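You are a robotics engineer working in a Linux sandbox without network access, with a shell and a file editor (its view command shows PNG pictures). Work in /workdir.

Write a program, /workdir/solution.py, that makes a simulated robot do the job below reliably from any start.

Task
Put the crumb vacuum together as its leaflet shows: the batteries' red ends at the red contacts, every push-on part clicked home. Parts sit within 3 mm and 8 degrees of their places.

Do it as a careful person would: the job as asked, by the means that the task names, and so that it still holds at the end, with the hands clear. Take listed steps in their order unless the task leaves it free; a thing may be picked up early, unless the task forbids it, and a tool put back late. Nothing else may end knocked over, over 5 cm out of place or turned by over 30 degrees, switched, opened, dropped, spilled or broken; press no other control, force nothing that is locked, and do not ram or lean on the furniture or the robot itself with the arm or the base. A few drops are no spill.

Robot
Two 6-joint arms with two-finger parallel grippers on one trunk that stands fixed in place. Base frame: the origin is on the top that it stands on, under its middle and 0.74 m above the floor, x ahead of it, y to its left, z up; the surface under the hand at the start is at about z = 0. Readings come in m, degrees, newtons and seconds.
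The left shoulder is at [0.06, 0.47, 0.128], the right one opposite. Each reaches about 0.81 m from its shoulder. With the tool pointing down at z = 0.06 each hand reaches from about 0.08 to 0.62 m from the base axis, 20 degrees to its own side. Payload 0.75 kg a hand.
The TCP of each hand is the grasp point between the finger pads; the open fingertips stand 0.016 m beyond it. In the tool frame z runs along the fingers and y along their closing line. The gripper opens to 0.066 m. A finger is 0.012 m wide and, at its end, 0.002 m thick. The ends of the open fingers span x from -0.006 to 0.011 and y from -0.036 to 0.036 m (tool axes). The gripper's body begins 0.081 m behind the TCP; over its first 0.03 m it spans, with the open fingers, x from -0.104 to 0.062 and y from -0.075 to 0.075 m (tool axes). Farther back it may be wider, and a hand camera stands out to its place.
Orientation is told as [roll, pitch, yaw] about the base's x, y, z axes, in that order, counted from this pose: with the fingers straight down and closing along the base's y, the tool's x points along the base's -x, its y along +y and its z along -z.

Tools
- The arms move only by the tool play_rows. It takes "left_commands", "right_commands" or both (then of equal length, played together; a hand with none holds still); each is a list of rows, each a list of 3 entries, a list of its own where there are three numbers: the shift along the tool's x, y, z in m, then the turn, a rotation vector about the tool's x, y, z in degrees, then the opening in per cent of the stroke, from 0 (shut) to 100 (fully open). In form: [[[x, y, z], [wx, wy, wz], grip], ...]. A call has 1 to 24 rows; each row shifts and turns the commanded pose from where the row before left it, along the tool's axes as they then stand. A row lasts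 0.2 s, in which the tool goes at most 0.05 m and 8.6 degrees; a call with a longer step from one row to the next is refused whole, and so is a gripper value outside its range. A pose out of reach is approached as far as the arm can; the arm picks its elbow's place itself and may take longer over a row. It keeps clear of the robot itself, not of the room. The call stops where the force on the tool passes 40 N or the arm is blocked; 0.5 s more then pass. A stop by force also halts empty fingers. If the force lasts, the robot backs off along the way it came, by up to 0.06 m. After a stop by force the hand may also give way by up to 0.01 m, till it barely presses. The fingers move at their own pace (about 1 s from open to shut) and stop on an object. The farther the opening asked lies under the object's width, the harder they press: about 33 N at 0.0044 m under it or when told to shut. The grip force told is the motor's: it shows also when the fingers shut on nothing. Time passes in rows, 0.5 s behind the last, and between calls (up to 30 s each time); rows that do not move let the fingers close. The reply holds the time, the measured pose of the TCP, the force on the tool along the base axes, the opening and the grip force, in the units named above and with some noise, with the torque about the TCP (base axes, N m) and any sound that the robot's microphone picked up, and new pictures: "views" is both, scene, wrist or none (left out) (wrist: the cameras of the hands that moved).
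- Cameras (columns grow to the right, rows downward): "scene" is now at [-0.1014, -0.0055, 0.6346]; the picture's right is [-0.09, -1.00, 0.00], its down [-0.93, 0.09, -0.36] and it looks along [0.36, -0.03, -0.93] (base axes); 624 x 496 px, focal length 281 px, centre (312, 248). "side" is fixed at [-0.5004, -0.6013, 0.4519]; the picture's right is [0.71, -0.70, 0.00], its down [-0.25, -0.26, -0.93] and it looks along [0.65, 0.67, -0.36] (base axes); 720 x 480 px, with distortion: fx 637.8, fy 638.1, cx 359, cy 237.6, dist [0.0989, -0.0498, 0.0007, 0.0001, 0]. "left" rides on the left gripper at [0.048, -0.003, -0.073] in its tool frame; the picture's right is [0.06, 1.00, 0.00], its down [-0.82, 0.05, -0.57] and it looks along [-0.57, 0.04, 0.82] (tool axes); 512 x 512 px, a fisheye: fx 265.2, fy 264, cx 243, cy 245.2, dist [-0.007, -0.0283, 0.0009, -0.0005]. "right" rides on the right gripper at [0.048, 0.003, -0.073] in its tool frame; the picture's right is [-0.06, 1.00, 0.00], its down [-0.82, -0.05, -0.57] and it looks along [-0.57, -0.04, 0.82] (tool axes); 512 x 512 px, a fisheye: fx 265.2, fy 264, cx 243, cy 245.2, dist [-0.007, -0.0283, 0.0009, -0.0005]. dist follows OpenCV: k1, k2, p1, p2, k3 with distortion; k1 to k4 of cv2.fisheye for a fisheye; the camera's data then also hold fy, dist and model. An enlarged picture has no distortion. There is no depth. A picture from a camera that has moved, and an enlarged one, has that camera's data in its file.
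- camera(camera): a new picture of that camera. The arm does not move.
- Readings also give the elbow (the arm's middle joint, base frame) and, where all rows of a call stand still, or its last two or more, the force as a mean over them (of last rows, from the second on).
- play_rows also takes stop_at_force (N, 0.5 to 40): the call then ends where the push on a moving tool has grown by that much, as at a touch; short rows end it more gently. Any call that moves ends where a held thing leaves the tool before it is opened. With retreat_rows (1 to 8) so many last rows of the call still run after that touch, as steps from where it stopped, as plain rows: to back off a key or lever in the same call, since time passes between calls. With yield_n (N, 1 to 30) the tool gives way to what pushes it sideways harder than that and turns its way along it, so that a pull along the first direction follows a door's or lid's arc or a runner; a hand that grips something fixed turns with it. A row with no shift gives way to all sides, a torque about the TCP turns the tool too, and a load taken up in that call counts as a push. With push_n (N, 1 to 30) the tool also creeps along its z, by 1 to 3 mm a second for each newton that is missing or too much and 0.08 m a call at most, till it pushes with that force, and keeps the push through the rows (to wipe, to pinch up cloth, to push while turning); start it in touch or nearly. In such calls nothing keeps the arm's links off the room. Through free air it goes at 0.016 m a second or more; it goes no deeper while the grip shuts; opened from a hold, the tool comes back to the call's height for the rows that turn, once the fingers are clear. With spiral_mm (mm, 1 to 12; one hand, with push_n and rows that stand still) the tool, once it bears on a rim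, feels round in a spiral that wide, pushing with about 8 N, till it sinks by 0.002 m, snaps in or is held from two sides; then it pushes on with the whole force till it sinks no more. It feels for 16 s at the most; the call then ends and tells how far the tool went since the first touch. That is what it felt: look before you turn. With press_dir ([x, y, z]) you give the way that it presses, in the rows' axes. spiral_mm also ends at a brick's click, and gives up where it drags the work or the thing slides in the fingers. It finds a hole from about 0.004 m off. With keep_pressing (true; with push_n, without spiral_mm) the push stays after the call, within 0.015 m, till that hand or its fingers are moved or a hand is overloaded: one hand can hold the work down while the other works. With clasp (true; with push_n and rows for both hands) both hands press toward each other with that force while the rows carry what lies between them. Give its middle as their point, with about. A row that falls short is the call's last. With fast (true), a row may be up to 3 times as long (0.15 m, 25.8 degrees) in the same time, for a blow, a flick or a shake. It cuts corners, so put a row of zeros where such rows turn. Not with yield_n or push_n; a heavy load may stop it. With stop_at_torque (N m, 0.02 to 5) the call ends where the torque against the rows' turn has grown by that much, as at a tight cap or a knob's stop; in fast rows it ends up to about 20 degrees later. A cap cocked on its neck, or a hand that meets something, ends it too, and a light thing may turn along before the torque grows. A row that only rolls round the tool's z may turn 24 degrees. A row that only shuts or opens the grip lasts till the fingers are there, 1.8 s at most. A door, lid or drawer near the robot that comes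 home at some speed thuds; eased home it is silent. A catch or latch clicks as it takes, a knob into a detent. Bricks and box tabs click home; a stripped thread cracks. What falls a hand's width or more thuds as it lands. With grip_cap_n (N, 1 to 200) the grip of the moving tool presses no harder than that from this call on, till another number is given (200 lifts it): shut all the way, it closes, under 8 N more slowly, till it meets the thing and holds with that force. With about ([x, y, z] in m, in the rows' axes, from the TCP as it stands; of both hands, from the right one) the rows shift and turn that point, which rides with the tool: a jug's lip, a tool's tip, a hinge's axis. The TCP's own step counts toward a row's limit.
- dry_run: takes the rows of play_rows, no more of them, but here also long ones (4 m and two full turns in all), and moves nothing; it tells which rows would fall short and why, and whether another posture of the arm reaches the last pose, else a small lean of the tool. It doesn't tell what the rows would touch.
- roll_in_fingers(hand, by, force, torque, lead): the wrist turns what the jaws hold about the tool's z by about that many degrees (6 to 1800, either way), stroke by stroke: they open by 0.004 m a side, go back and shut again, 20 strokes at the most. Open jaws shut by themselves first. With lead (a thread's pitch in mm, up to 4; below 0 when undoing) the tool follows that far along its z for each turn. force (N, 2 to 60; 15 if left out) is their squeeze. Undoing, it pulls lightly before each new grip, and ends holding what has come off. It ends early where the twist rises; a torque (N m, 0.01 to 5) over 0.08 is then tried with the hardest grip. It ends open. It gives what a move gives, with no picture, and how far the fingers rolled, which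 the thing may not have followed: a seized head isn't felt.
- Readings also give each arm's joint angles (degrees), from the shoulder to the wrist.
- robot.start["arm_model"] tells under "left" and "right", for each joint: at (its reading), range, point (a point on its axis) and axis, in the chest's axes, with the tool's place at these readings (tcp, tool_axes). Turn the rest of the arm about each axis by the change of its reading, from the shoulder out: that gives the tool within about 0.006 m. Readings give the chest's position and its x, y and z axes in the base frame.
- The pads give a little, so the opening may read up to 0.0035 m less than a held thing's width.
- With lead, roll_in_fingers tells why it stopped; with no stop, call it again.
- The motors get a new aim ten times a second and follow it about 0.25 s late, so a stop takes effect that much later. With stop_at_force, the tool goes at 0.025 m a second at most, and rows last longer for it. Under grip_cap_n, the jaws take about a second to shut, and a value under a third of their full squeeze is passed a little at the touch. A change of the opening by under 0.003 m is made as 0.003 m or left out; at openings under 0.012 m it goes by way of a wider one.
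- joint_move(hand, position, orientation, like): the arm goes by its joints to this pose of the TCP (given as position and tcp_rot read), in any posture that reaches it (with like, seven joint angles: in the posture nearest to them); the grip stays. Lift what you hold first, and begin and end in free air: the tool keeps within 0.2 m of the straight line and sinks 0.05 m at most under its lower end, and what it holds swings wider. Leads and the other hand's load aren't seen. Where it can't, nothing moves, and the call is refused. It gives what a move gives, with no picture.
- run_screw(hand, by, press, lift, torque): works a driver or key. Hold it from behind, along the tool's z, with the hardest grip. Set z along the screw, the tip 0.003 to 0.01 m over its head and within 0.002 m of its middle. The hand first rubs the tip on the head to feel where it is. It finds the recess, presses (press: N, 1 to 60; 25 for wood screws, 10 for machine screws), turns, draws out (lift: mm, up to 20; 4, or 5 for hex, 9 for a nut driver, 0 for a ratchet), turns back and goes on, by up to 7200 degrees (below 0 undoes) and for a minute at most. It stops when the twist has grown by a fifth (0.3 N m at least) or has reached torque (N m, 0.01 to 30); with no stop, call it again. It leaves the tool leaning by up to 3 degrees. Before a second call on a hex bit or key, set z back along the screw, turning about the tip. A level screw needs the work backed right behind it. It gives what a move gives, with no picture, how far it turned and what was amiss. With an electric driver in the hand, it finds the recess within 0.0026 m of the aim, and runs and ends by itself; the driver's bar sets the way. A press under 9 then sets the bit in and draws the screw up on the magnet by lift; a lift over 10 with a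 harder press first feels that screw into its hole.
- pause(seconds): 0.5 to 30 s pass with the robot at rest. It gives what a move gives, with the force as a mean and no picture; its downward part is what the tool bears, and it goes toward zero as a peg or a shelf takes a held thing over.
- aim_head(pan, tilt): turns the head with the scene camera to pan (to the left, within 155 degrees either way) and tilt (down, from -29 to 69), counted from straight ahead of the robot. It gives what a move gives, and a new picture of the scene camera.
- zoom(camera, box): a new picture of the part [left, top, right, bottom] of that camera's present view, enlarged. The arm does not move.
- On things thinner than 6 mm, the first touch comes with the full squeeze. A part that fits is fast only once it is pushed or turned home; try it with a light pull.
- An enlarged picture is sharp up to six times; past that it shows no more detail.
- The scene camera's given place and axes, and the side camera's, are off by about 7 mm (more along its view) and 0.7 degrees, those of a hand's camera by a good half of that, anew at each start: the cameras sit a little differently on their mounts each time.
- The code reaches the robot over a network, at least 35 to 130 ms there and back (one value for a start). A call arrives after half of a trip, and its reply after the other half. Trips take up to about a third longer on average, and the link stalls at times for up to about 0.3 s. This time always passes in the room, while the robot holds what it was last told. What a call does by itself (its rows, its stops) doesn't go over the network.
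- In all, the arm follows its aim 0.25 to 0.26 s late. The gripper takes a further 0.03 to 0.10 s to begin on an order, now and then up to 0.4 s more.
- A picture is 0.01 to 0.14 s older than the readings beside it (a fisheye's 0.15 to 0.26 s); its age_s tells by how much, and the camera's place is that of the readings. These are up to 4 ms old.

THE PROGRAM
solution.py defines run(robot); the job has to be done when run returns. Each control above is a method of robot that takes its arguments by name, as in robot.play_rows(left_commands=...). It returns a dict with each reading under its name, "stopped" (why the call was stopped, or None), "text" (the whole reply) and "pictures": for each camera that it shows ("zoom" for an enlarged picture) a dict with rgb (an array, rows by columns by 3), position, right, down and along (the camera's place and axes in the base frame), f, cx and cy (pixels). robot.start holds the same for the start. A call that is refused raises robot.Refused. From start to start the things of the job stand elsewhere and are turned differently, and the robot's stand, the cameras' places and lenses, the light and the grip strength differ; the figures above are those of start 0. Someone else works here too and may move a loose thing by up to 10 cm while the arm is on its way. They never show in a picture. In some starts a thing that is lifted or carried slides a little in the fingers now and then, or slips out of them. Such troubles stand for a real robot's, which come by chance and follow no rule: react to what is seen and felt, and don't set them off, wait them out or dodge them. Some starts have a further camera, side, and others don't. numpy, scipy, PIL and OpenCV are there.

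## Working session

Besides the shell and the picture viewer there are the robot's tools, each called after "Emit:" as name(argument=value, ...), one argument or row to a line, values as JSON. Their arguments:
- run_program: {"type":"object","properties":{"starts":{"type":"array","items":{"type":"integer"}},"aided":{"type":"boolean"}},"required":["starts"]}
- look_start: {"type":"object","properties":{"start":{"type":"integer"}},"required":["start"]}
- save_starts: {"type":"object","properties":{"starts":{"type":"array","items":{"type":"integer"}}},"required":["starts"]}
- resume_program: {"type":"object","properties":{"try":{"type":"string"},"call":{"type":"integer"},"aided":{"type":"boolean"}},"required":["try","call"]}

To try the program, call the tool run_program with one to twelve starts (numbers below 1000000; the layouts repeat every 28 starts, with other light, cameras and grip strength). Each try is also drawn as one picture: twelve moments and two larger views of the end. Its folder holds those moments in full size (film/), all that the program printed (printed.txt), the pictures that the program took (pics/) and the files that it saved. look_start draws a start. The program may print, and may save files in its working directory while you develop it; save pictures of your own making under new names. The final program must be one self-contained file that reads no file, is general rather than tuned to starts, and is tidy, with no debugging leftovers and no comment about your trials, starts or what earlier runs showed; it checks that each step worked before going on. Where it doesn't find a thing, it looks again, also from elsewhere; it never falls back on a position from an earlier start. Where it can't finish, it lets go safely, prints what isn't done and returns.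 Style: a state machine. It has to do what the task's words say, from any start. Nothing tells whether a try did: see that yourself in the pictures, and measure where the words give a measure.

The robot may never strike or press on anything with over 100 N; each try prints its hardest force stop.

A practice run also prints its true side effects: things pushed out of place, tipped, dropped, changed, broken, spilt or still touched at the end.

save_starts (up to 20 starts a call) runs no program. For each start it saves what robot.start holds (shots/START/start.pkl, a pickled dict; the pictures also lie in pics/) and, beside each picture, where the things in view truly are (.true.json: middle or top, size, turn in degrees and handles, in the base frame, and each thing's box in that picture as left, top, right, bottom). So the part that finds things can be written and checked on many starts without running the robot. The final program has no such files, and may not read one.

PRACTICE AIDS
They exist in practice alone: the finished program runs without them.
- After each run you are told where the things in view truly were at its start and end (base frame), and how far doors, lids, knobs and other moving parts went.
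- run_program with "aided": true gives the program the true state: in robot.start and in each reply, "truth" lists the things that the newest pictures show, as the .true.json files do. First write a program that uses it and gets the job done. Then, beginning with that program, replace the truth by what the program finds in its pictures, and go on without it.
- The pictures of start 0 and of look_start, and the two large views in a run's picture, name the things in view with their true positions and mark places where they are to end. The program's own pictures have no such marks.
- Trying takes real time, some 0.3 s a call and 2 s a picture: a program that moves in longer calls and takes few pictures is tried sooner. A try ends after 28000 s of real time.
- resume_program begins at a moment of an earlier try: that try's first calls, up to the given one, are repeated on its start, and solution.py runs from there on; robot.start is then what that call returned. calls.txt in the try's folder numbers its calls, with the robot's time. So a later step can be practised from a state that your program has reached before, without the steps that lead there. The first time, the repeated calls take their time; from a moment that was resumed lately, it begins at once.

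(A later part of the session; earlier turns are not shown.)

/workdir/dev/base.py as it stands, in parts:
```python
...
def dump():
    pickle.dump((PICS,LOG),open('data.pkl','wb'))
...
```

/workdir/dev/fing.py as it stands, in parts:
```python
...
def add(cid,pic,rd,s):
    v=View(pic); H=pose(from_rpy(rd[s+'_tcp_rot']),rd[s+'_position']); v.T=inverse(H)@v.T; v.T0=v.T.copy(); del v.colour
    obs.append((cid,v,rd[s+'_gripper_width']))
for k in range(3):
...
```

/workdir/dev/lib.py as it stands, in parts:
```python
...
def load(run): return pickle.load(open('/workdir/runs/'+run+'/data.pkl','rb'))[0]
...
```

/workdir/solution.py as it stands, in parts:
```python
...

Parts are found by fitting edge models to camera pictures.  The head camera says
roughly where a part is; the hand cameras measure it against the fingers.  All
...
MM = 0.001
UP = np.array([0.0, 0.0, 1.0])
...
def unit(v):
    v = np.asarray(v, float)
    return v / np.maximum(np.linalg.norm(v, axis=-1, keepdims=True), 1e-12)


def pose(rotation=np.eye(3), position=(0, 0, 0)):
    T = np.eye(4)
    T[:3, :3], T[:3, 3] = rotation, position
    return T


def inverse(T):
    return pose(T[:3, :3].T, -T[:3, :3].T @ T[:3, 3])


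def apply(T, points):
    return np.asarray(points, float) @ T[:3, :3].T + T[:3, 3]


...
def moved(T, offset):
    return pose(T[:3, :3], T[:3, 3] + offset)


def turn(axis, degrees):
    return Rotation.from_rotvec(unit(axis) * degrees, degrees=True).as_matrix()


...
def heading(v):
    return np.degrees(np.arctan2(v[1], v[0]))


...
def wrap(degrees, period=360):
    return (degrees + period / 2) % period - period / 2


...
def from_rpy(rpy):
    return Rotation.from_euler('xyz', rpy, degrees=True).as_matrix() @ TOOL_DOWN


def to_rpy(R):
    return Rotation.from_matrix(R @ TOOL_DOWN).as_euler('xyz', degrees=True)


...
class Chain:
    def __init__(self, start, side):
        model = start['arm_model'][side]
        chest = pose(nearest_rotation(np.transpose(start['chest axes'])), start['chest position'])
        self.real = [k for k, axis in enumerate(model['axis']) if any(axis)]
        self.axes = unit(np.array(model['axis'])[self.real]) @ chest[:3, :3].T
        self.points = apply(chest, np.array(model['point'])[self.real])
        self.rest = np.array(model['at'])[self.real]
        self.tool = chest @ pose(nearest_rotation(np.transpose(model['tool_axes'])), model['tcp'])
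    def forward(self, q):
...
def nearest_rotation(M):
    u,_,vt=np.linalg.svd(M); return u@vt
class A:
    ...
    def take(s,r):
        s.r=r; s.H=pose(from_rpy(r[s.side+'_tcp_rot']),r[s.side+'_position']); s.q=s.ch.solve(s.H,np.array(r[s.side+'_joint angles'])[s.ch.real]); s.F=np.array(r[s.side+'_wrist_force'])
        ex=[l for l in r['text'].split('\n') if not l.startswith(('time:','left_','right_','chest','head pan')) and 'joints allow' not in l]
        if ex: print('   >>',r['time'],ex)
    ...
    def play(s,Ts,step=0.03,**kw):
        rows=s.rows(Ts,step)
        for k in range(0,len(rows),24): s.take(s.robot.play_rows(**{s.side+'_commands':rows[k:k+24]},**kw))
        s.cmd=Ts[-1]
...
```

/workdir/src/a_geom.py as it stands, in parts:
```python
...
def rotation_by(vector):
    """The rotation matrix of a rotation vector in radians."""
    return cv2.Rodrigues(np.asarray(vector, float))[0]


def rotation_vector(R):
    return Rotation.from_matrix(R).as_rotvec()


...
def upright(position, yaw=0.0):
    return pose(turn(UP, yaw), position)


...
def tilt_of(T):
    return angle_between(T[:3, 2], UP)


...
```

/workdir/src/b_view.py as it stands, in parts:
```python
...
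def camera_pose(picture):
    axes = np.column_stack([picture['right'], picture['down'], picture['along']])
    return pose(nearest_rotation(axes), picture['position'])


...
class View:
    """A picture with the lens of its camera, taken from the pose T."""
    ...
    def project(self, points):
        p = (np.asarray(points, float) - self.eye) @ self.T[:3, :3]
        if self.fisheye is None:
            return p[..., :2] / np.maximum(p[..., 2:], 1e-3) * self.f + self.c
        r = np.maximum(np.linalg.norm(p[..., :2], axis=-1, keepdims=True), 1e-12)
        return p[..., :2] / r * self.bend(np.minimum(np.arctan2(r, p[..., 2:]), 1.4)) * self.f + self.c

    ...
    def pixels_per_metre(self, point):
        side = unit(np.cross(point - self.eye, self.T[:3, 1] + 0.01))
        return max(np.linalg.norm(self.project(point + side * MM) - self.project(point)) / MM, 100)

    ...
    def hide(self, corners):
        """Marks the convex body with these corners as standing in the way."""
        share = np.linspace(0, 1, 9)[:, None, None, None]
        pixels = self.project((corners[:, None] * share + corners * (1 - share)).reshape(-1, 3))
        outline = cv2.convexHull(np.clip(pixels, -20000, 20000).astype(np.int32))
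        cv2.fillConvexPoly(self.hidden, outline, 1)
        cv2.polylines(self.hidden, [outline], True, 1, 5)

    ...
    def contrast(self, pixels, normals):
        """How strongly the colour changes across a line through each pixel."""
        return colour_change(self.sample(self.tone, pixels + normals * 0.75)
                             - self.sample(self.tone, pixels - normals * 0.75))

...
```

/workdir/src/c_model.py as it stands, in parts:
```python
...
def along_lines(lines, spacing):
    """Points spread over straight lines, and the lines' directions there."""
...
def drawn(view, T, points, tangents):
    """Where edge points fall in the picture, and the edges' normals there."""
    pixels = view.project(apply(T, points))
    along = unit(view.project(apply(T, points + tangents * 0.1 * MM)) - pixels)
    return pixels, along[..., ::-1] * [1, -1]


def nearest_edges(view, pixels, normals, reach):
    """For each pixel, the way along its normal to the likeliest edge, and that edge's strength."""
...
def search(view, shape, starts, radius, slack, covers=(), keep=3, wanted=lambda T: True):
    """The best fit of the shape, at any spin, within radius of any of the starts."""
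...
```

View /workdir/v/a.png

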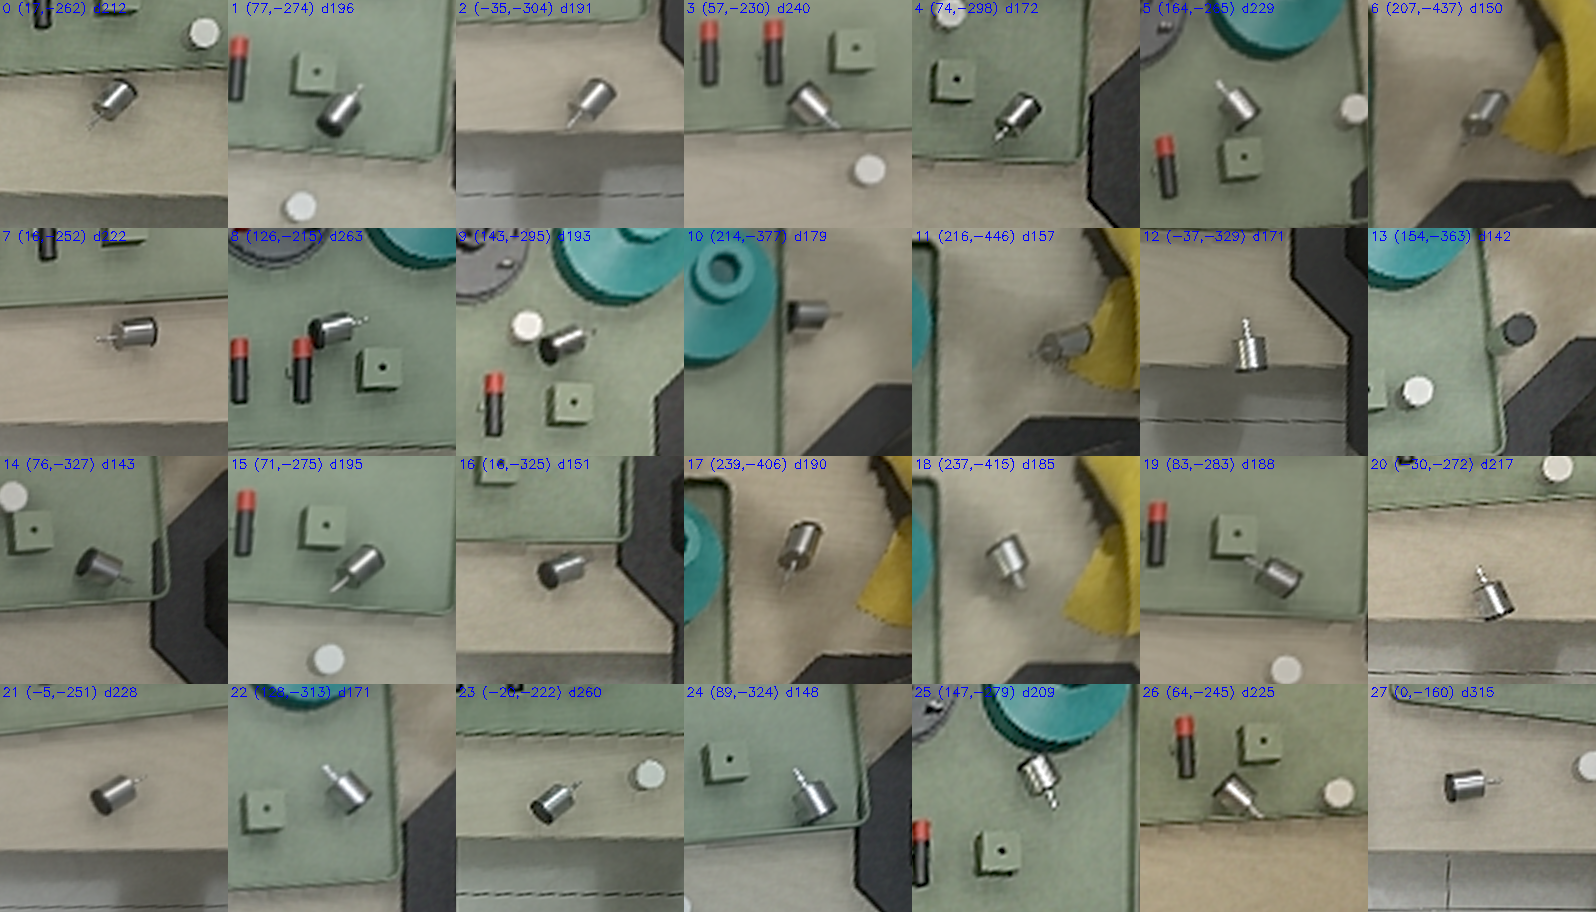

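```bash
cd /workdir && cat > src/e_arm.py <<'EOF'
# ---------------------------------------------------------------- the arms

STROKE = 66 * MM
TIP = np.array([5.3, 0, 15.4]) * MM                        # middle of the fingers' ends, tool frame
FINGER_EDGES = np.array([[(9.5, 0, 15.5), (1, 0, 15.1)], [(-1.4, 0.2, 12.4), (-21.1, 5.7, -41.1)],
                         [(9.2, 3.0, 13.5), (17.1, 19.1, -24.8)]]) * MM
FINGER = np.array([(11, 0, 15.6), (-0.5, 0, 15.2), (11, 2, 15.6), (-0.5, 2, 15.2), (-29, 6.7, -61), (-29, 34, -61),
                   (21, 5, -35), (20, 24, -35)]) * MM
KNUCKLE = np.array([(x, y, z) for x, z in ((25, -38), (31, -46), (31, -58), (-29, -61), (-29, -80), (31, -80))
                    for y in (5, 34)]) * MM
FRICTION = np.array([0.2, 0.6, 0.48, 0.12, 0.22, 0.33])    # degrees by which a turning joint trails
SAG = np.array([0, -0.6, -0.3, 0, 0, 0])
OFFSET_SPREAD = np.array([1.5, 0.8, 0.8, 2.5, 1.5, 2.5])   # degrees by which the joints' readings may be off


class Setback(Exception):
    """A step didn't go as planned."""


def both_fingers(points, width):
    """Points given on one finger, for each of the two at this opening."""
    return [(points + (0, width / 2, 0)) * (1, side, 1) for side in (-1, 1)]


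class Chain:
    """The joints of one arm, in degrees."""

    def __init__(self, start, side):
        model = start['arm_model'][side]
        chest = pose(nearest_rotation(np.transpose(start['chest axes'])), start['chest position'])
        self.real = [k for k, axis in enumerate(model['axis']) if any(axis)]
        self.axes = unit(np.array(model['axis'])[self.real]) @ chest[:3, :3].T
        self.points = apply(chest, np.array(model['point'])[self.real])
        self.rest = np.array(model['at'])[self.real]
        self.limits = np.array(model['range'])[self.real]
        self.tool = chest @ pose(nearest_rotation(np.transpose(model['tool_axes'])), model['tcp'])
        self.shoulder = self.points[1]

    def motion(self, q):
        """The tool's pose, and how it shifts and turns for a degree of each joint."""
        T, axes, points = np.eye(4), [], []
        for axis, point, angle in zip(self.axes, self.points, np.radians(q - self.rest)):
            axes.append(T[:3, :3] @ axis)
            points.append(T[:3, :3] @ point + T[:3, 3])
            R = rotation_by(axis * angle)
            T = T @ pose(R, point - R @ point)
        T = T @ self.tool
        return T, np.radians(np.vstack([np.cross(axes, T[:3, 3] - np.array(points)).T, np.transpose(axes)]))

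    def place(self, q):
        return self.motion(q)[0]

    def solve(self, goal, q):
        """The joint angles nearest to q that come closest to the goal."""
        for _ in range(25):
            T, J = self.motion(q)
            miss = np.concatenate([(goal - T)[:3, 3], rotation_vector(goal[:3, :3] @ T[:3, :3].T)])
            if np.abs(miss).max() < 1e-5:
                break
            step = np.linalg.solve(J.T @ J + 1e-10 * np.eye(6), J.T @ miss)
            q = q + step / max(1, np.abs(step).max() / 25)
        return q

    def posture(self, goal):
        """The joint angles for the goal with the wrist bent the usual way, or None if it is out of reach."""
        wrist = apply(goal, (0, 0, -0.2))
        swing = wrap(heading(wrist - self.shoulder) - heading(self.points[4] - self.shoulder))
        q = np.array([wrap(self.rest[0] + swing * self.axes[0][2]), 10, 100, 0, 70, 0])
        q = max((q + (0, 0, 0, 0, 0, roll) for roll in (-135, -45, 45, 135)),
                key=lambda q: np.trace(self.place(q)[:3, :3].T @ goal[:3, :3]))
        q = wrap(self.solve(goal, q))
        inside = np.all((q > self.limits[:, 0] + 5) & (q < self.limits[:, 1] - 5)) and q[4] > 8 and abs(q[3]) < 110
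        return q if inside and np.abs(self.place(q) - goal).max() < 1e-3 else None


class Arm:
    """One arm with its hand and camera.  Its poses are true ones: the readings, put right by
    what the camera has seen of things whose height and tilt are known."""

    def __init__(self, robot, side):
        self.robot, self.side = robot, side
        self.chain = Chain(robot.start, side)
        self.offsets, self.sightings = np.zeros(6), []
        self.mount = inverse(self.chain.tool) @ camera_pose(robot.start['pictures'][side])
        self.lens = robot.start['pictures'][side]
        self.opening = STROKE
        self.trim, self.sense = SAG.copy(), np.zeros(6)
        self.read(robot.start)
        self.command, self.aim = self.chain.place(self.joints), self.joints

    # ---- readings

    def read(self, reply):
        told = pose(from_rpy(reply[self.side + '_tcp_rot']), reply[self.side + '_position'])
        self.joints = self.chain.solve(told, np.array(reply[self.side + '_joint angles'])[self.chain.real])
        self.width = reply[self.side + '_gripper_width']
        self.force = np.array(reply[self.side + '_wrist_force'])
        self.clicked = 'click' in reply['text']
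        return reply

    @property
    def tool(self):
        return self.chain.place(self.joints + self.offsets)

    @property
    def goal(self):
        """Where the tool was last told to be."""
        return self.chain.place(self.aim + self.offsets)

    def facing(self, point, swing=0.0):
        """The fingers straight down over a point, the camera on the shoulder's side, then swung round."""
        return from_rpy([0, 0, heading(point - self.chain.shoulder) + swing])

    # ---- moving

    def course(self, goals, step):
        """Joint readings along straight lines through the goals."""
        q, course = self.aim + self.offsets, []
        for goal in goals:
            start, first = self.chain.place(q), q
            near = np.abs(goal - start)[:3, :3].max() < 0.15 and np.abs(goal - start)[:3, 3].max() < 0.1
            last = self.chain.solve(goal, q) if near else self.chain.posture(goal)
            if last is None:
                raise Setback(f'the {self.side} hand cannot reach a pose')
            way = (goal - start)[:3, 3]
            n = int(max(np.linalg.norm(way) / step, np.abs(last - first).max() / 7) + 1)
            for share in np.arange(1, n + 1) / n:
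                R = self.chain.place(first + share * (last - first))[:3, :3]
                q = self.chain.solve(pose(R, start[:3, 3] + share * way), q)
                course.append(q - self.offsets)
        return course

    def row(self, start, end):
        step = inverse(start) @ end
        return [step[:3, 3].tolist(), np.degrees(rotation_vector(step[:3, :3])).tolist(), 100 * self.opening / STROKE]

    def reaches(self, goals):
        """Whether the robot can go through the goals without meeting itself."""
        try:
            course = self.course(goals, 0.08)
        except Setback:
            return False
        places = [self.command] + [self.chain.place(q) for q in course[::-1][::len(course) // 24 + 1][::-1]]
        rows = [self.row(a, b) for a, b in zip(places, places[1:])]
        try:
            return 'fall short' not in self.robot.dry_run(**{self.side + '_commands': rows})['text']
        except self.robot.Refused:
            return False

    def follow(self, course, rest=0):
        """Plays joint readings, each joint led by as much as friction makes it trail."""
        rows = []
        for q in course:
            self.sense = np.where(np.abs(q - self.aim) > 0.02, np.sign(q - self.aim), self.sense)
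            self.aim, command = q, self.chain.place(q + self.trim + self.sense * FRICTION)
            step = inverse(self.command) @ command
            spin = rotation_vector(step[:3, :3])
            n = int(max(np.linalg.norm(step[:3, 3]) / 0.049, np.degrees(np.linalg.norm(spin)) / 8.5) + 1)
            places = [self.command @ pose(rotation_by(spin * k / n), step[:3, 3] * k / n) for k in range(n + 1)]
            rows += [self.row(a, b) for a, b in zip(places, places[1:])]
            self.command = command
        rows += [self.row(self.command, self.command)] * rest
        for k in range(0, len(rows), 24):
            self.play(rows[k:k + 24])

    def play(self, rows, **options):
        reply = self.read(self.robot.play_rows(**{self.side + '_commands': rows}, **options))
        if reply['stopped'] or 'out of reach' in reply['text']:
            self.anchor()
            raise Setback(reply['stopped'] or f'the {self.side} hand fell short')

    def anchor(self):
        """Makes the place where the tool stands its commanded pose."""
        self.aim, self.command = self.joints, self.chain.place(self.joints)
        self.sense = np.zeros(6)
        try:
            self.read(self.robot.joint_move(hand=self.side, position=self.command[:3, 3].tolist(),
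                                            orientation=to_rpy(self.command[:3, :3]).tolist()))
        except self.robot.Refused:
            pass

    def go(self, *goals, step=0.03, rest=0):
        self.follow(self.course(goals, step), rest)

    def rise(self, height, step=0.012):
        self.go(moved(self.goal, height * UP), step=step)

    def arrive(self, goal, point=TIP, onward=-UP, within=0.7 * MM):
        """Brings a point of the tool exactly to the goal, with every joint already turning the way that
        it will turn as the tool goes onward, so that it keeps its line."""
        self.go(moved(goal, -onward * 8 * MM), step=0.02)
        q = self.chain.solve(goal, self.aim + self.offsets)
        ahead = self.chain.solve(moved(goal, onward * 10 * MM), q) - q
        sense = np.where(np.abs(ahead) > 0.1, np.sign(ahead), (1, 1, 1, 1, 1, 1))
        back = -0.8 * ahead - sense * FRICTION * 0.8
        for gain in (1.0, 0.7, 0.6, 0.5, 0.5):
            self.follow([q - self.offsets + back * share for share in (1.0, 1.0, 0.6, 0.25, 0.0)], rest=1)
            miss = apply(self.tool, point) - apply(goal, point)
            if (np.linalg.norm(miss - onward * (miss @ onward)) < within and abs(miss @ onward) < 1.5 * MM
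                    and np.abs(self.tool - goal)[:3, :3].max() < 0.009):
                break
            self.trim += gain * np.clip(self.aim - self.joints, -1.5, 1.5)

    def grip(self, opening):
        self.opening = float(np.clip(opening, 0, STROKE))
        self.follow([], rest=2)

    # ---- seeing

    def look(self, point=None, radius=1.0):
        """A picture from the hand's camera, enlarged round the point if that gains detail."""
        picture = None
        if point is not None:
            whole = View(self.lens, self.tool @ self.mount)
            middle, half = whole.project(point), max(radius * whole.pixels_per_metre(point), 45)
            box = np.clip([middle - half, middle + half], 0, whole.width - 1).ravel()
            if half < 125 and min(box[2:] - box[:2]) > half:
                picture = self.read(self.robot.zoom(camera=self.side, box=[int(b) for b in box]))['pictures']['zoom']
        if picture is None:
            picture = self.read(self.robot.camera(camera=self.side))['pictures'][self.side]
        view = View(picture, self.tool @ self.mount)
        for corners in both_fingers(FINGER, self.width) + both_fingers(KNUCKLE, self.width):
            view.hide(apply(self.tool, corners))
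        return view

    def find_fingers(self):
        """Learns how the camera sits on the hand from the outlines of the fingers at two openings."""
        shots = []
        for opening in (0.4 * STROKE, STROKE):
            self.grip(opening)
            picture = self.read(self.robot.camera(camera=self.side))['pictures'][self.side]
            lines = np.concatenate(both_fingers(FINGER_EDGES, self.width))
            shots.append((View(picture, self.mount), *along_lines(lines, 1.2 * MM)))
        given, steps = self.mount, np.arange(-12, 12.1, 1.0) * MM
        shifts = np.stack(np.meshgrid(steps[3:-3], steps[3:-3], steps[::2]), -1).reshape(-1, 3)
        score = 0
        for view, points, tangents in shots:
            normals = drawn(view, np.eye(4), points[::4], tangents[::4])[1]
            pixels = view.project(points[::4] - (shifts @ given[:3, :3].T)[:, None])
            score = score + np.tanh(view.contrast(pixels, normals * 1.5) / 0.6).mean(1)
        x = np.concatenate([shifts[score.argmax()], np.zeros(3)])
        spread = np.concatenate([np.array([2.5, 2.5, 4]) * MM, np.radians([0.3] * 3)])

        def seen(view, points, x):
            view.T = given @ pose(rotation_by(x[3:]), x[:3])
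            return view.project(points)

        for reach in (6, 4, 3, 2, 2):
            normal, side = np.diag(spread ** -2), -x / spread ** 2
            for view, points, tangents in shots:
                J = np.stack([seen(view, points, x + e * 1e-5) - seen(view, points, x) for e in np.eye(6)], -1) / 1e-5
                pixels, normals = drawn(view, np.eye(4), points, tangents)
                way, strength = nearest_edges(view, pixels, normals, reach)
                J = (J * normals[..., None]).sum(1)
                Jw = J.T * strength / (1 + (way / (0.4 * reach)) ** 2) ** 2
                normal, side = normal + Jw @ J, side + Jw @ way
            x = x + np.linalg.solve(normal, side)
        self.mount = given @ pose(rotation_by(x[3:]), x[:3])

    def learn(self, mark, seen, place, doubt):
        """Takes in a fit of an upright thing and puts the joints' readings right.  All fits with the same
        mark show one spot, which lies at place to within doubt (mm along each axis)."""
        self.sightings.append((mark, self.joints, inverse(self.tool) @ seen.T, np.array(place), np.array(doubt) * MM))
        marks = list({s[0]: s for s in self.sightings}.values())
        x = np.concatenate([self.offsets] + [s[3] for s in marks])
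        prior = np.concatenate([np.zeros(6)] + [s[3] for s in marks])
        spread = np.concatenate([OFFSET_SPREAD] + [s[4] for s in marks])
        scale = np.array([0.6 * MM] * 3 + [np.radians(0.5)] * 2)
        for width in (50, 10, 4, 3, 3):
            normal, side = np.diag(spread ** -2), (prior - x) / spread ** 2
            for name, q, held, _, _ in self.sightings:
                k = 6 + 3 * [s[0] for s in marks].index(name)
                tool, motion = self.chain.motion(q + x[:6])
                T, J = tool @ held, np.zeros((5, len(x)))
                J[:3, :6] = motion[:3] + np.cross(motion[3:].T, (T - tool)[:3, 3]).T
                J[3:, :6] = np.cross(motion[3:].T, T[:3, 2]).T[:2]
                J[:3, k:k + 3] = -np.eye(3)
                miss = np.concatenate([x[k:k + 3] - T[:3, 3], -T[:2, 2]]) / scale
                weight = 1 / (1 + miss @ miss / width ** 2)
                J = J / scale[:, None]
                normal, side = normal + weight * J.T @ J, side + weight * J.T @ miss
            x = x + np.linalg.solve(normal, side)
        self.offsets = x[:6]
        return self.tool @ self.sightings[-1][2]


EOF
cat > dev/e5.py <<'EOF'
import pickle
np.set_printoptions(precision=2,suppress=True,linewidth=170)
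def things(r):
    t=r['truth']; t=t['things'] if isinstance(t,dict) else t
    return {x['name']:x for x in t}
def run(robot):
    arms=[Arm(robot,s) for s in('left','right')]; out={}
    for a,sg in zip(arms,(1,-1)):
        P=pose(from_rpy([0,0,0]),[.27,sg*.42,.25]); a.go(P,step=.045); a.anchor()
        m=a.mount; a.find_fingers(); d=inverse(m)@a.mount; print(a.side,'mount',d[:3,3]/MM,np.degrees(rotation_vector(d[:3,:3])))
    r=robot.camera(camera='scene'); v=View(r['pictures']['scene'],camera_pose(r['pictures']['scene'])); out['scene']=r['pictures']['scene']; out['truth']=r['truth']; Tn=things(r)
    for k,ys in enumerate(((-.06,.46),(-.54,.0))):
        px=v.project([(x,y,0) for x in(-.08,.38) for y in ys]); box=[int(b) for b in np.r_[np.maximum(px.min(0),0),np.minimum(px.max(0),[623,495])]]
        out['half%d'%k]=robot.zoom(camera='scene',box=box)['pictures']['zoom']; print(box,out['half%d'%k]['f'])
    pot=np.array(Tn['dust pot']['centre'])*[1,1,0]; out['views']=[]
    for a,sg in zip(arms,(1,-1)):
        P=a.goal; guess=upright(pot); first=True
        for swing,lean,h in ((0,0,.09),(-55*sg,0,.08),(50*sg,0,.08),(0,15,.11)):
            R=a.facing(pot,swing); R=R@turn([0,1,0],lean)
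            G=pose(R,pot+[0,0,.04]-R@[.015,0,h-.03]); t0=a.robot.pause(seconds=.5)['time']
            if first: a.go(moved(G,[0,0,.05]),step=.045)
            a.go(G,rest=1); view=a.look()
            starts=[moved(guess,dz*MM*UP) for dz in((-15,-10,-5,0,5,10,15) if first else(-5,0,5))]
            f=search(view,POT,starts,.04 if first else .02,(10,10,10,4,0))
            before=f.T[:3,3]/MM; guess=upright(a.learn('pot',f,pot,(8,8,.3))[:3,3]); first=False
            print(a.side,swing,'sup %.2f'%f.support,before,'tilt %.1f'%tilt_of(f.T),'->',guess[:3,3]/MM,a.offsets,'track',(a.tool-a.goal)[:3,3]/MM)
        for op in(.066,.03,.004):
            a.grip(op); view=a.look(); out['views'].append((view.rgb,view.hidden))
        a.grip(.066)
        for k in range(3):
            G=pose(a.facing(pot),pot+[0,.03*k*sg,.08]); t0=a.robot.pause(seconds=.5)['time']; a.arrive(G); e0=(a.tool-G)[:3,3]/MM; t1=a.robot.pause(seconds=.5)['time']
            a.go(moved(G,[0,0,-.012]),step=.005); e1=(a.tool-a.goal)[:3,3]/MM; a.rise(.006,.003); e2=(a.tool-a.goal)[:3,3]/MM; a.rise(.02)
            print('arrive',e0,'down',e1,'up',e2,(a.tool-a.goal)[:3,3]/MM,'t %.1f'%(t1-t0-.5),a.trim)
        a.rise(.05); a.go(P,step=.045)
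    pickle.dump(out,open('data.pkl','wb'))
EOF
cat src/[a-e]_*.py dev/e5.py > solution.py
```

```text
(no output)
```

Emit:
run_program(
  starts=[1,11],
  aided=true,
)

```text
start 1: the program crashed; ended at 5 s after 4 calls; force stops 0; side effects: none; picture: runs/009_start1/film.png
truly, at the start (base frame, m): dust pot middle [0.191, -0.01, 0.021], turned 162.0 degrees; mesh filter middle [0.223, 0.183, 0.01], turned -92.0 degrees; fan wheel middle [0.071, 0.31, 0.013], turned -70.0 degrees; small motor middle [0.077, -0.274, 0.016], turned -128.0 degrees; red-tipped battery middle [0.111, -0.14, 0.011], turned -94.0 degrees; red-tipped battery middle [0.108, -0.19, 0.011], turned -94.0 degrees; inlet valve middle [0.093, 0.185, 0.009], turned -92.0 degrees; fan housing middle [0.246, 0.317, 0.02], turned -106.0 degrees; battery deck middle [0.244, -0.176, 0.019], turned -94.0 degrees; top shell middle [0.236, -0.3, 0.029], turned -94.0 degrees; push button middle [-0.001, -0.24, 0.01], turned 156.0 degrees; crumb vacuum leaflet middle [0.483, 0.022, 0.133], turned -101.0 degrees; green parts tray middle [0.18, -0.234, 0.011], turned -94.0 degrees; green parts tray middle [0.165, 0.248, 0.007], turned -92.0 degrees; yellow cloth middle [0.319, -0.551, 0.019], its own corners [[0.415, -0.625, 0.001], [0.371, -0.531, 0.001], [0.205, -0.461, 0.001], [0.344, -0.548, 0.047]], 27% lying open
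truly, at the end (base frame, m): dust pot middle [0.191, -0.01, 0.021], turned 162.0 degrees; mesh filter middle [0.223, 0.183, 0.01], turned -92.0 degrees; fan wheel middle [0.071, 0.31, 0.013], turned -70.0 degrees; small motor middle [0.077, -0.274, 0.016], turned -128.0 degrees; red-tipped battery middle [0.111, -0.14, 0.011], turned -94.0 degrees; red-tipped battery middle [0.108, -0.19, 0.011], turned -94.0 degrees; inlet valve middle [0.093, 0.185, 0.009], turned -92.0 degrees; fan housing middle [0.246, 0.317, 0.02], turned -106.0 degrees; battery deck middle [0.244, -0.176, 0.019], turned -94.0 degrees; top shell middle [0.236, -0.3, 0.029], turned -94.0 degrees; push button middle [-0.001, -0.24, 0.01], turned 156.0 degrees; green duster middle [0.298, 0.554, 0.013], its own corners [[0.252, 0.494, 0.006], [0.265, 0.502, 0.013], [0.239, 0.519, 0.007], [0.295, 0.487, 0.013]], 29% lying open; green parts tray middle [0.18, -0.234, 0.011], turned -94.0 degrees; crumb vacuum leaflet middle [0.483, 0.022, 0.133], turned -101.0 degrees; green parts tray middle [0.165, 0.248, 0.007], turned -92.0 degrees; yellow cloth middle [0.319, -0.551, 0.019], its own corners [[0.415, -0.625, 0.001], [0.371, -0.531, 0.001], [0.205, -0.461, 0.001], [0.344, -0.548, 0.047]], 27% lying open
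Traceback (most recent call last):
  File "solution.py", line 790, in run
    m=a.mount; a.find_fingers(); d=inverse(m)@a.mount; print(a.side,'mount',d[:3,3]/MM,np.degrees(rotation_vector(d[:3,:3])))
               ~~~~~~~~~~~~~~^^
  File "solution.py", line 725, in find_fingers
    picture = self.read(self.robot.camera(camera=self.side))['pictures'][self.side]
              ~~~~~~~~~^^^^^^^^^^^^^^^^^^^^^^^^^^^^^^^^^^^^^
  File "solution.py", line 588, in read
    told = pose(from_rpy(reply[self.side + '_tcp_rot']), reply[self.side + '_position'])
                         ~~~~~^^^^^^^^^^^^^^^^^^^^^^^^
KeyError: 'left_tcp_rot'

start 11: the program crashed; ended at 5 s after 4 calls; force stops 0; side effects: none; picture: runs/009_start11/film.png
truly, at the start (base frame, m): dust pot middle [0.258, 0.022, 0.021], turned -22.0 degrees; mesh filter middle [0.212, 0.195, 0.01], turned -88.0 degrees; fan wheel middle [0.078, 0.313, 0.013], turned -88.0 degrees; small motor middle [0.216, -0.446, 0.012], turned -164.0 degrees; red-tipped battery middle [0.094, -0.136, 0.011], turned -90.0 degrees; red-tipped battery middle [0.094, -0.186, 0.011], turned -90.0 degrees; inlet valve middle [0.04, 0.203, 0.009], turned -54.0 degrees; fan housing middle [0.208, 0.319, 0.02], turned -88.0 degrees; battery deck middle [0.228, -0.163, 0.019], turned -90.0 degrees; top shell middle [0.228, -0.287, 0.029], turned -90.0 degrees; push button middle [0.15, -0.31, 0.014], turned -88.0 degrees; crumb vacuum leaflet middle [0.484, 0.046, 0.133], turned -79.0 degrees; green parts tray middle [0.168, -0.225, 0.011], turned -90.0 degrees; green parts tray middle [0.15, 0.255, 0.007], turned -88.0 degrees
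truly, at the end (base frame, m): dust pot middle [0.258, 0.022, 0.021], turned -22.0 degrees; mesh filter middle [0.212, 0.195, 0.01], turned -88.0 degrees; fan wheel middle [0.078, 0.313, 0.013], turned -88.0 degrees; small motor middle [0.216, -0.446, 0.012], turned -164.0 degrees; red-tipped battery middle [0.094, -0.136, 0.011], turned -90.0 degrees; red-tipped battery middle [0.094, -0.186, 0.011], turned -90.0 degrees; inlet valve middle [0.04, 0.203, 0.009], turned -54.0 degrees; fan housing middle [0.208, 0.319, 0.02], turned -88.0 degrees; battery deck middle [0.228, -0.163, 0.019], turned -90.0 degrees; top shell middle [0.228, -0.287, 0.029], turned -90.0 degrees; push button middle [0.15, -0.31, 0.014], turned -88.0 degrees; green duster middle [0.298, 0.554, 0.013], its own corners [[0.252, 0.494, 0.006], [0.265, 0.502, 0.013], [0.239, 0.519, 0.007], [0.295, 0.487, 0.013]], 29% lying open; green parts tray middle [0.168, -0.225, 0.011], turned -90.0 degrees; crumb vacuum leaflet middle [0.484, 0.046, 0.133], turned -79.0 degrees; green parts tray middle [0.15, 0.255, 0.007], turned -88.0 degrees
Traceback (most recent call last):
  File "solution.py", line 790, in run
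    m=a.mount; a.find_fingers(); d=inverse(m)@a.mount; print(a.side,'mount',d[:3,3]/MM,np.degrees(rotation_vector(d[:3,:3])))
               ~~~~~~~~~~~~~~^^
  File "solution.py", line 725, in find_fingers
    picture = self.read(self.robot.camera(camera=self.side))['pictures'][self.side]
              ~~~~~~~~~^^^^^^^^^^^^^^^^^^^^^^^^^^^^^^^^^^^^^
  File "solution.py", line 588, in read
    told = pose(from_rpy(reply[self.side + '_tcp_rot']), reply[self.side + '_position'])
                         ~~~~~^^^^^^^^^^^^^^^^^^^^^^^^
KeyError: 'left_tcp_rot'
```

```bash
cd /workdir && python3 - <<'EOF'
s=open('src/e_arm.py').read()
s=s.replace("""        self.mount = inverse(self.chain.tool) @ camera_pose(robot.start['pictures'][side])
        self.lens = robot.start['pictures'][side]
""","""        self.lens = robot.start['pictures'][side]
        self.mount = self.given_mount = inverse(self.chain.tool) @ camera_pose(self.lens)
""")
s=s.replace("picture = self.read(self.robot.zoom(camera=self.side, box=[int(b) for b in box]))['pictures']['zoom']","picture = self.robot.zoom(camera=self.side, box=[int(b) for b in box])['pictures']['zoom']")
s=s.replace("picture = self.read(self.robot.camera(camera=self.side))['pictures'][self.side]","picture = self.robot.camera(camera=self.side)['pictures'][self.side]")
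s=s.replace("""        view = View(picture, self.tool @ self.mount)
""","""        self.joints = self.chain.solve(camera_pose(picture) @ inverse(self.given_mount), self.joints)
        view = View(picture, self.tool @ self.mount)
""")
open('src/e_arm.py','w').write(s)
EOF
cat src/[a-e]_*.py dev/e5.py > solution.py; python3 - <<'EOF'
exec(open('/workdir/dev/lib.py').read())
D=load('007_start1')
for i in (0,1,2,3,10,11,46,47,56):
    p=D[i]; s=p['side']; H=pose(from_rpy(p['reading'][s+'_tcp_rot']),p['reading'][s+'_position']); M=inverse(H)@camera_pose(p); print(p['tag'],M[:3,3]/MM,M[:3,2],M[:3,0])
S=pickle.load(open('/workdir/shots/1/start.pkl','rb'))
for s in('left','right'):
    M=inverse(Chain(S,s).tool)@camera_pose(S['pictures'][s]); print(M[:3,3]/MM,M[:3,2],M[:3,0])
EOF
```

```text
finger raw 100 [ 48.6542  -3.0449 -73.0772] [-0.5748  0.0334  0.8176] [0.0589 0.9983 0.0006]
finger zoom 100 [ 48.6542  -3.0449 -73.0772] [-0.5748  0.0334  0.8176] [0.0589 0.9983 0.0006]
finger raw 75 [ 48.4392  -2.7905 -72.9923] [-0.5736  0.0329  0.8185] [0.0595 0.9982 0.0016]
finger zoom 75 [ 48.4392  -2.7905 -72.9923] [-0.5736  0.0329  0.8185] [0.0595 0.9982 0.0016]
kin yaw 0 [ 48.3797  -2.585  -73.5848] [-0.5747  0.0327  0.8177] [0.0597 0.9982 0.002 ]
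kin yaw -45 [ 48.1954  -3.6432 -73.7194] [-0.5744  0.0344  0.8179] [0.0601 0.9982 0.0002]
finger raw 100 [ 47.2239   1.982  -72.9761] [-0.5738 -0.0352  0.8183] [-0.0595  0.9982  0.0012]
finger zoom 100 [ 47.2239   1.982  -72.9761] [-0.5738 -0.0351  0.8183] [-0.0595  0.9982  0.0011]
kin yaw 0 [ 47.3693   2.4052 -72.4821] [-0.5747 -0.035   0.8176] [-0.0604  0.9982  0.0004]
[ 48.5455  -2.9133 -73.5971] [-0.5745  0.0335  0.8178] [0.0599 0.9982 0.0012]
[ 47.3221   2.2119 -72.9404] [-0.5741 -0.0354  0.818 ] [-0.0599  0.9982  0.0012]
```

Emit:
run_program(
  starts=[1],
  aided=true,
)

```text
start 1: the program crashed; ended at 28 s after 26 calls; force stops 0; side effects: none; picture: runs/010_start1/film.png
truly, at the start (base frame, m): dust pot middle [0.191, -0.01, 0.021], turned 162.0 degrees; mesh filter middle [0.223, 0.183, 0.01], turned -92.0 degrees; fan wheel middle [0.071, 0.31, 0.013], turned -70.0 degrees; small motor middle [0.077, -0.274, 0.016], turned -128.0 degrees; red-tipped battery middle [0.111, -0.14, 0.011], turned -94.0 degrees; red-tipped battery middle [0.108, -0.19, 0.011], turned -94.0 degrees; inlet valve middle [0.093, 0.185, 0.009], turned -92.0 degrees; fan housing middle [0.246, 0.317, 0.02], turned -106.0 degrees; battery deck middle [0.244, -0.176, 0.019], turned -94.0 degrees; top shell middle [0.236, -0.3, 0.029], turned -94.0 degrees; push button middle [-0.001, -0.24, 0.01], turned 156.0 degrees; crumb vacuum leaflet middle [0.483, 0.022, 0.133], turned -101.0 degrees; green parts tray middle [0.18, -0.234, 0.011], turned -94.0 degrees; green parts tray middle [0.165, 0.248, 0.007], turned -92.0 degrees; yellow cloth middle [0.319, -0.551, 0.019], its own corners [[0.415, -0.625, 0.001], [0.371, -0.531, 0.001], [0.205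, -0.461, 0.001], [0.344, -0.548, 0.047]], 27% lying open
truly, at the end (base frame, m): dust pot middle [0.191, -0.01, 0.021], turned 162.0 degrees; mesh filter middle [0.223, 0.183, 0.01], turned -92.0 degrees; fan wheel middle [0.071, 0.31, 0.013], turned -70.0 degrees; small motor middle [0.077, -0.274, 0.016], turned -128.0 degrees; red-tipped battery middle [0.111, -0.14, 0.011], turned -94.0 degrees; red-tipped battery middle [0.108, -0.19, 0.011], turned -94.0 degrees; inlet valve middle [0.093, 0.185, 0.009], turned -92.0 degrees; fan housing middle [0.246, 0.317, 0.02], turned -106.0 degrees; battery deck middle [0.244, -0.176, 0.019], turned -94.0 degrees; top shell middle [0.236, -0.3, 0.029], turned -94.0 degrees; push button middle [-0.001, -0.24, 0.01], turned 156.0 degrees; green parts tray middle [0.18, -0.234, 0.011], turned -94.0 degrees; yellow cloth middle [0.319, -0.551, 0.019], its own corners [[0.415, -0.625, 0.001], [0.371, -0.531, 0.001], [0.205, -0.461, 0.001], [0.344, -0.548, 0.047]], 27% lying open; crumb vacuum leaflet middle [0.483, 0.022, 0.133], turned -101.0 degrees; green parts tray middle [0.165, 0.248, 0.007], turned -92.0 degrees
left mount [1.95 4.88 0.29] [-0.4   0.32  0.06]
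right mount [ 0.98 -1.25 -5.53] [-0.09  0.09 -0.34]
[133, 193, 338, 350] 712.7
[313, 198, 533, 360] 664.1
left 0 sup 0.72 [195.43  -8.11  -1.21] tilt 0.9 -> [191.53 -10.89  -0.  ] [ 0.08 -0.11 -0.06  0.74 -0.2  -0.  ] track [ 0.54  0.78 -6.61]
left -55 sup 0.73 [191.11 -11.5    0.15] tilt 0.1 -> [191.12 -11.13   0.06] [ 0.01 -0.13 -0.02  0.84 -0.22  0.87] track [-0.24  0.52 -8.82]
left 50 sup 0.73 [190.77  -9.66   0.25] tilt 0.2 -> [190.95 -10.23   0.16] [-0.   -0.09 -0.08  0.79 -0.2   2.8 ] track [-0.26 -0.92 -4.98]
Traceback (most recent call last):
  File "solution.py", line 803, in run
    a.go(G,rest=1); view=a.look()
    ~~~~^^^^^^^^^^
  File "solution.py", line 677, in go
    self.follow(self.course(goals, step), rest)
                ~~~~~~~~~~~^^^^^^^^^^^^^
  File "solution.py", line 618, in course
    raise Setback(f'the {self.side} hand cannot reach a pose')
<run_path>.Setback: the left hand cannot reach a pose
```

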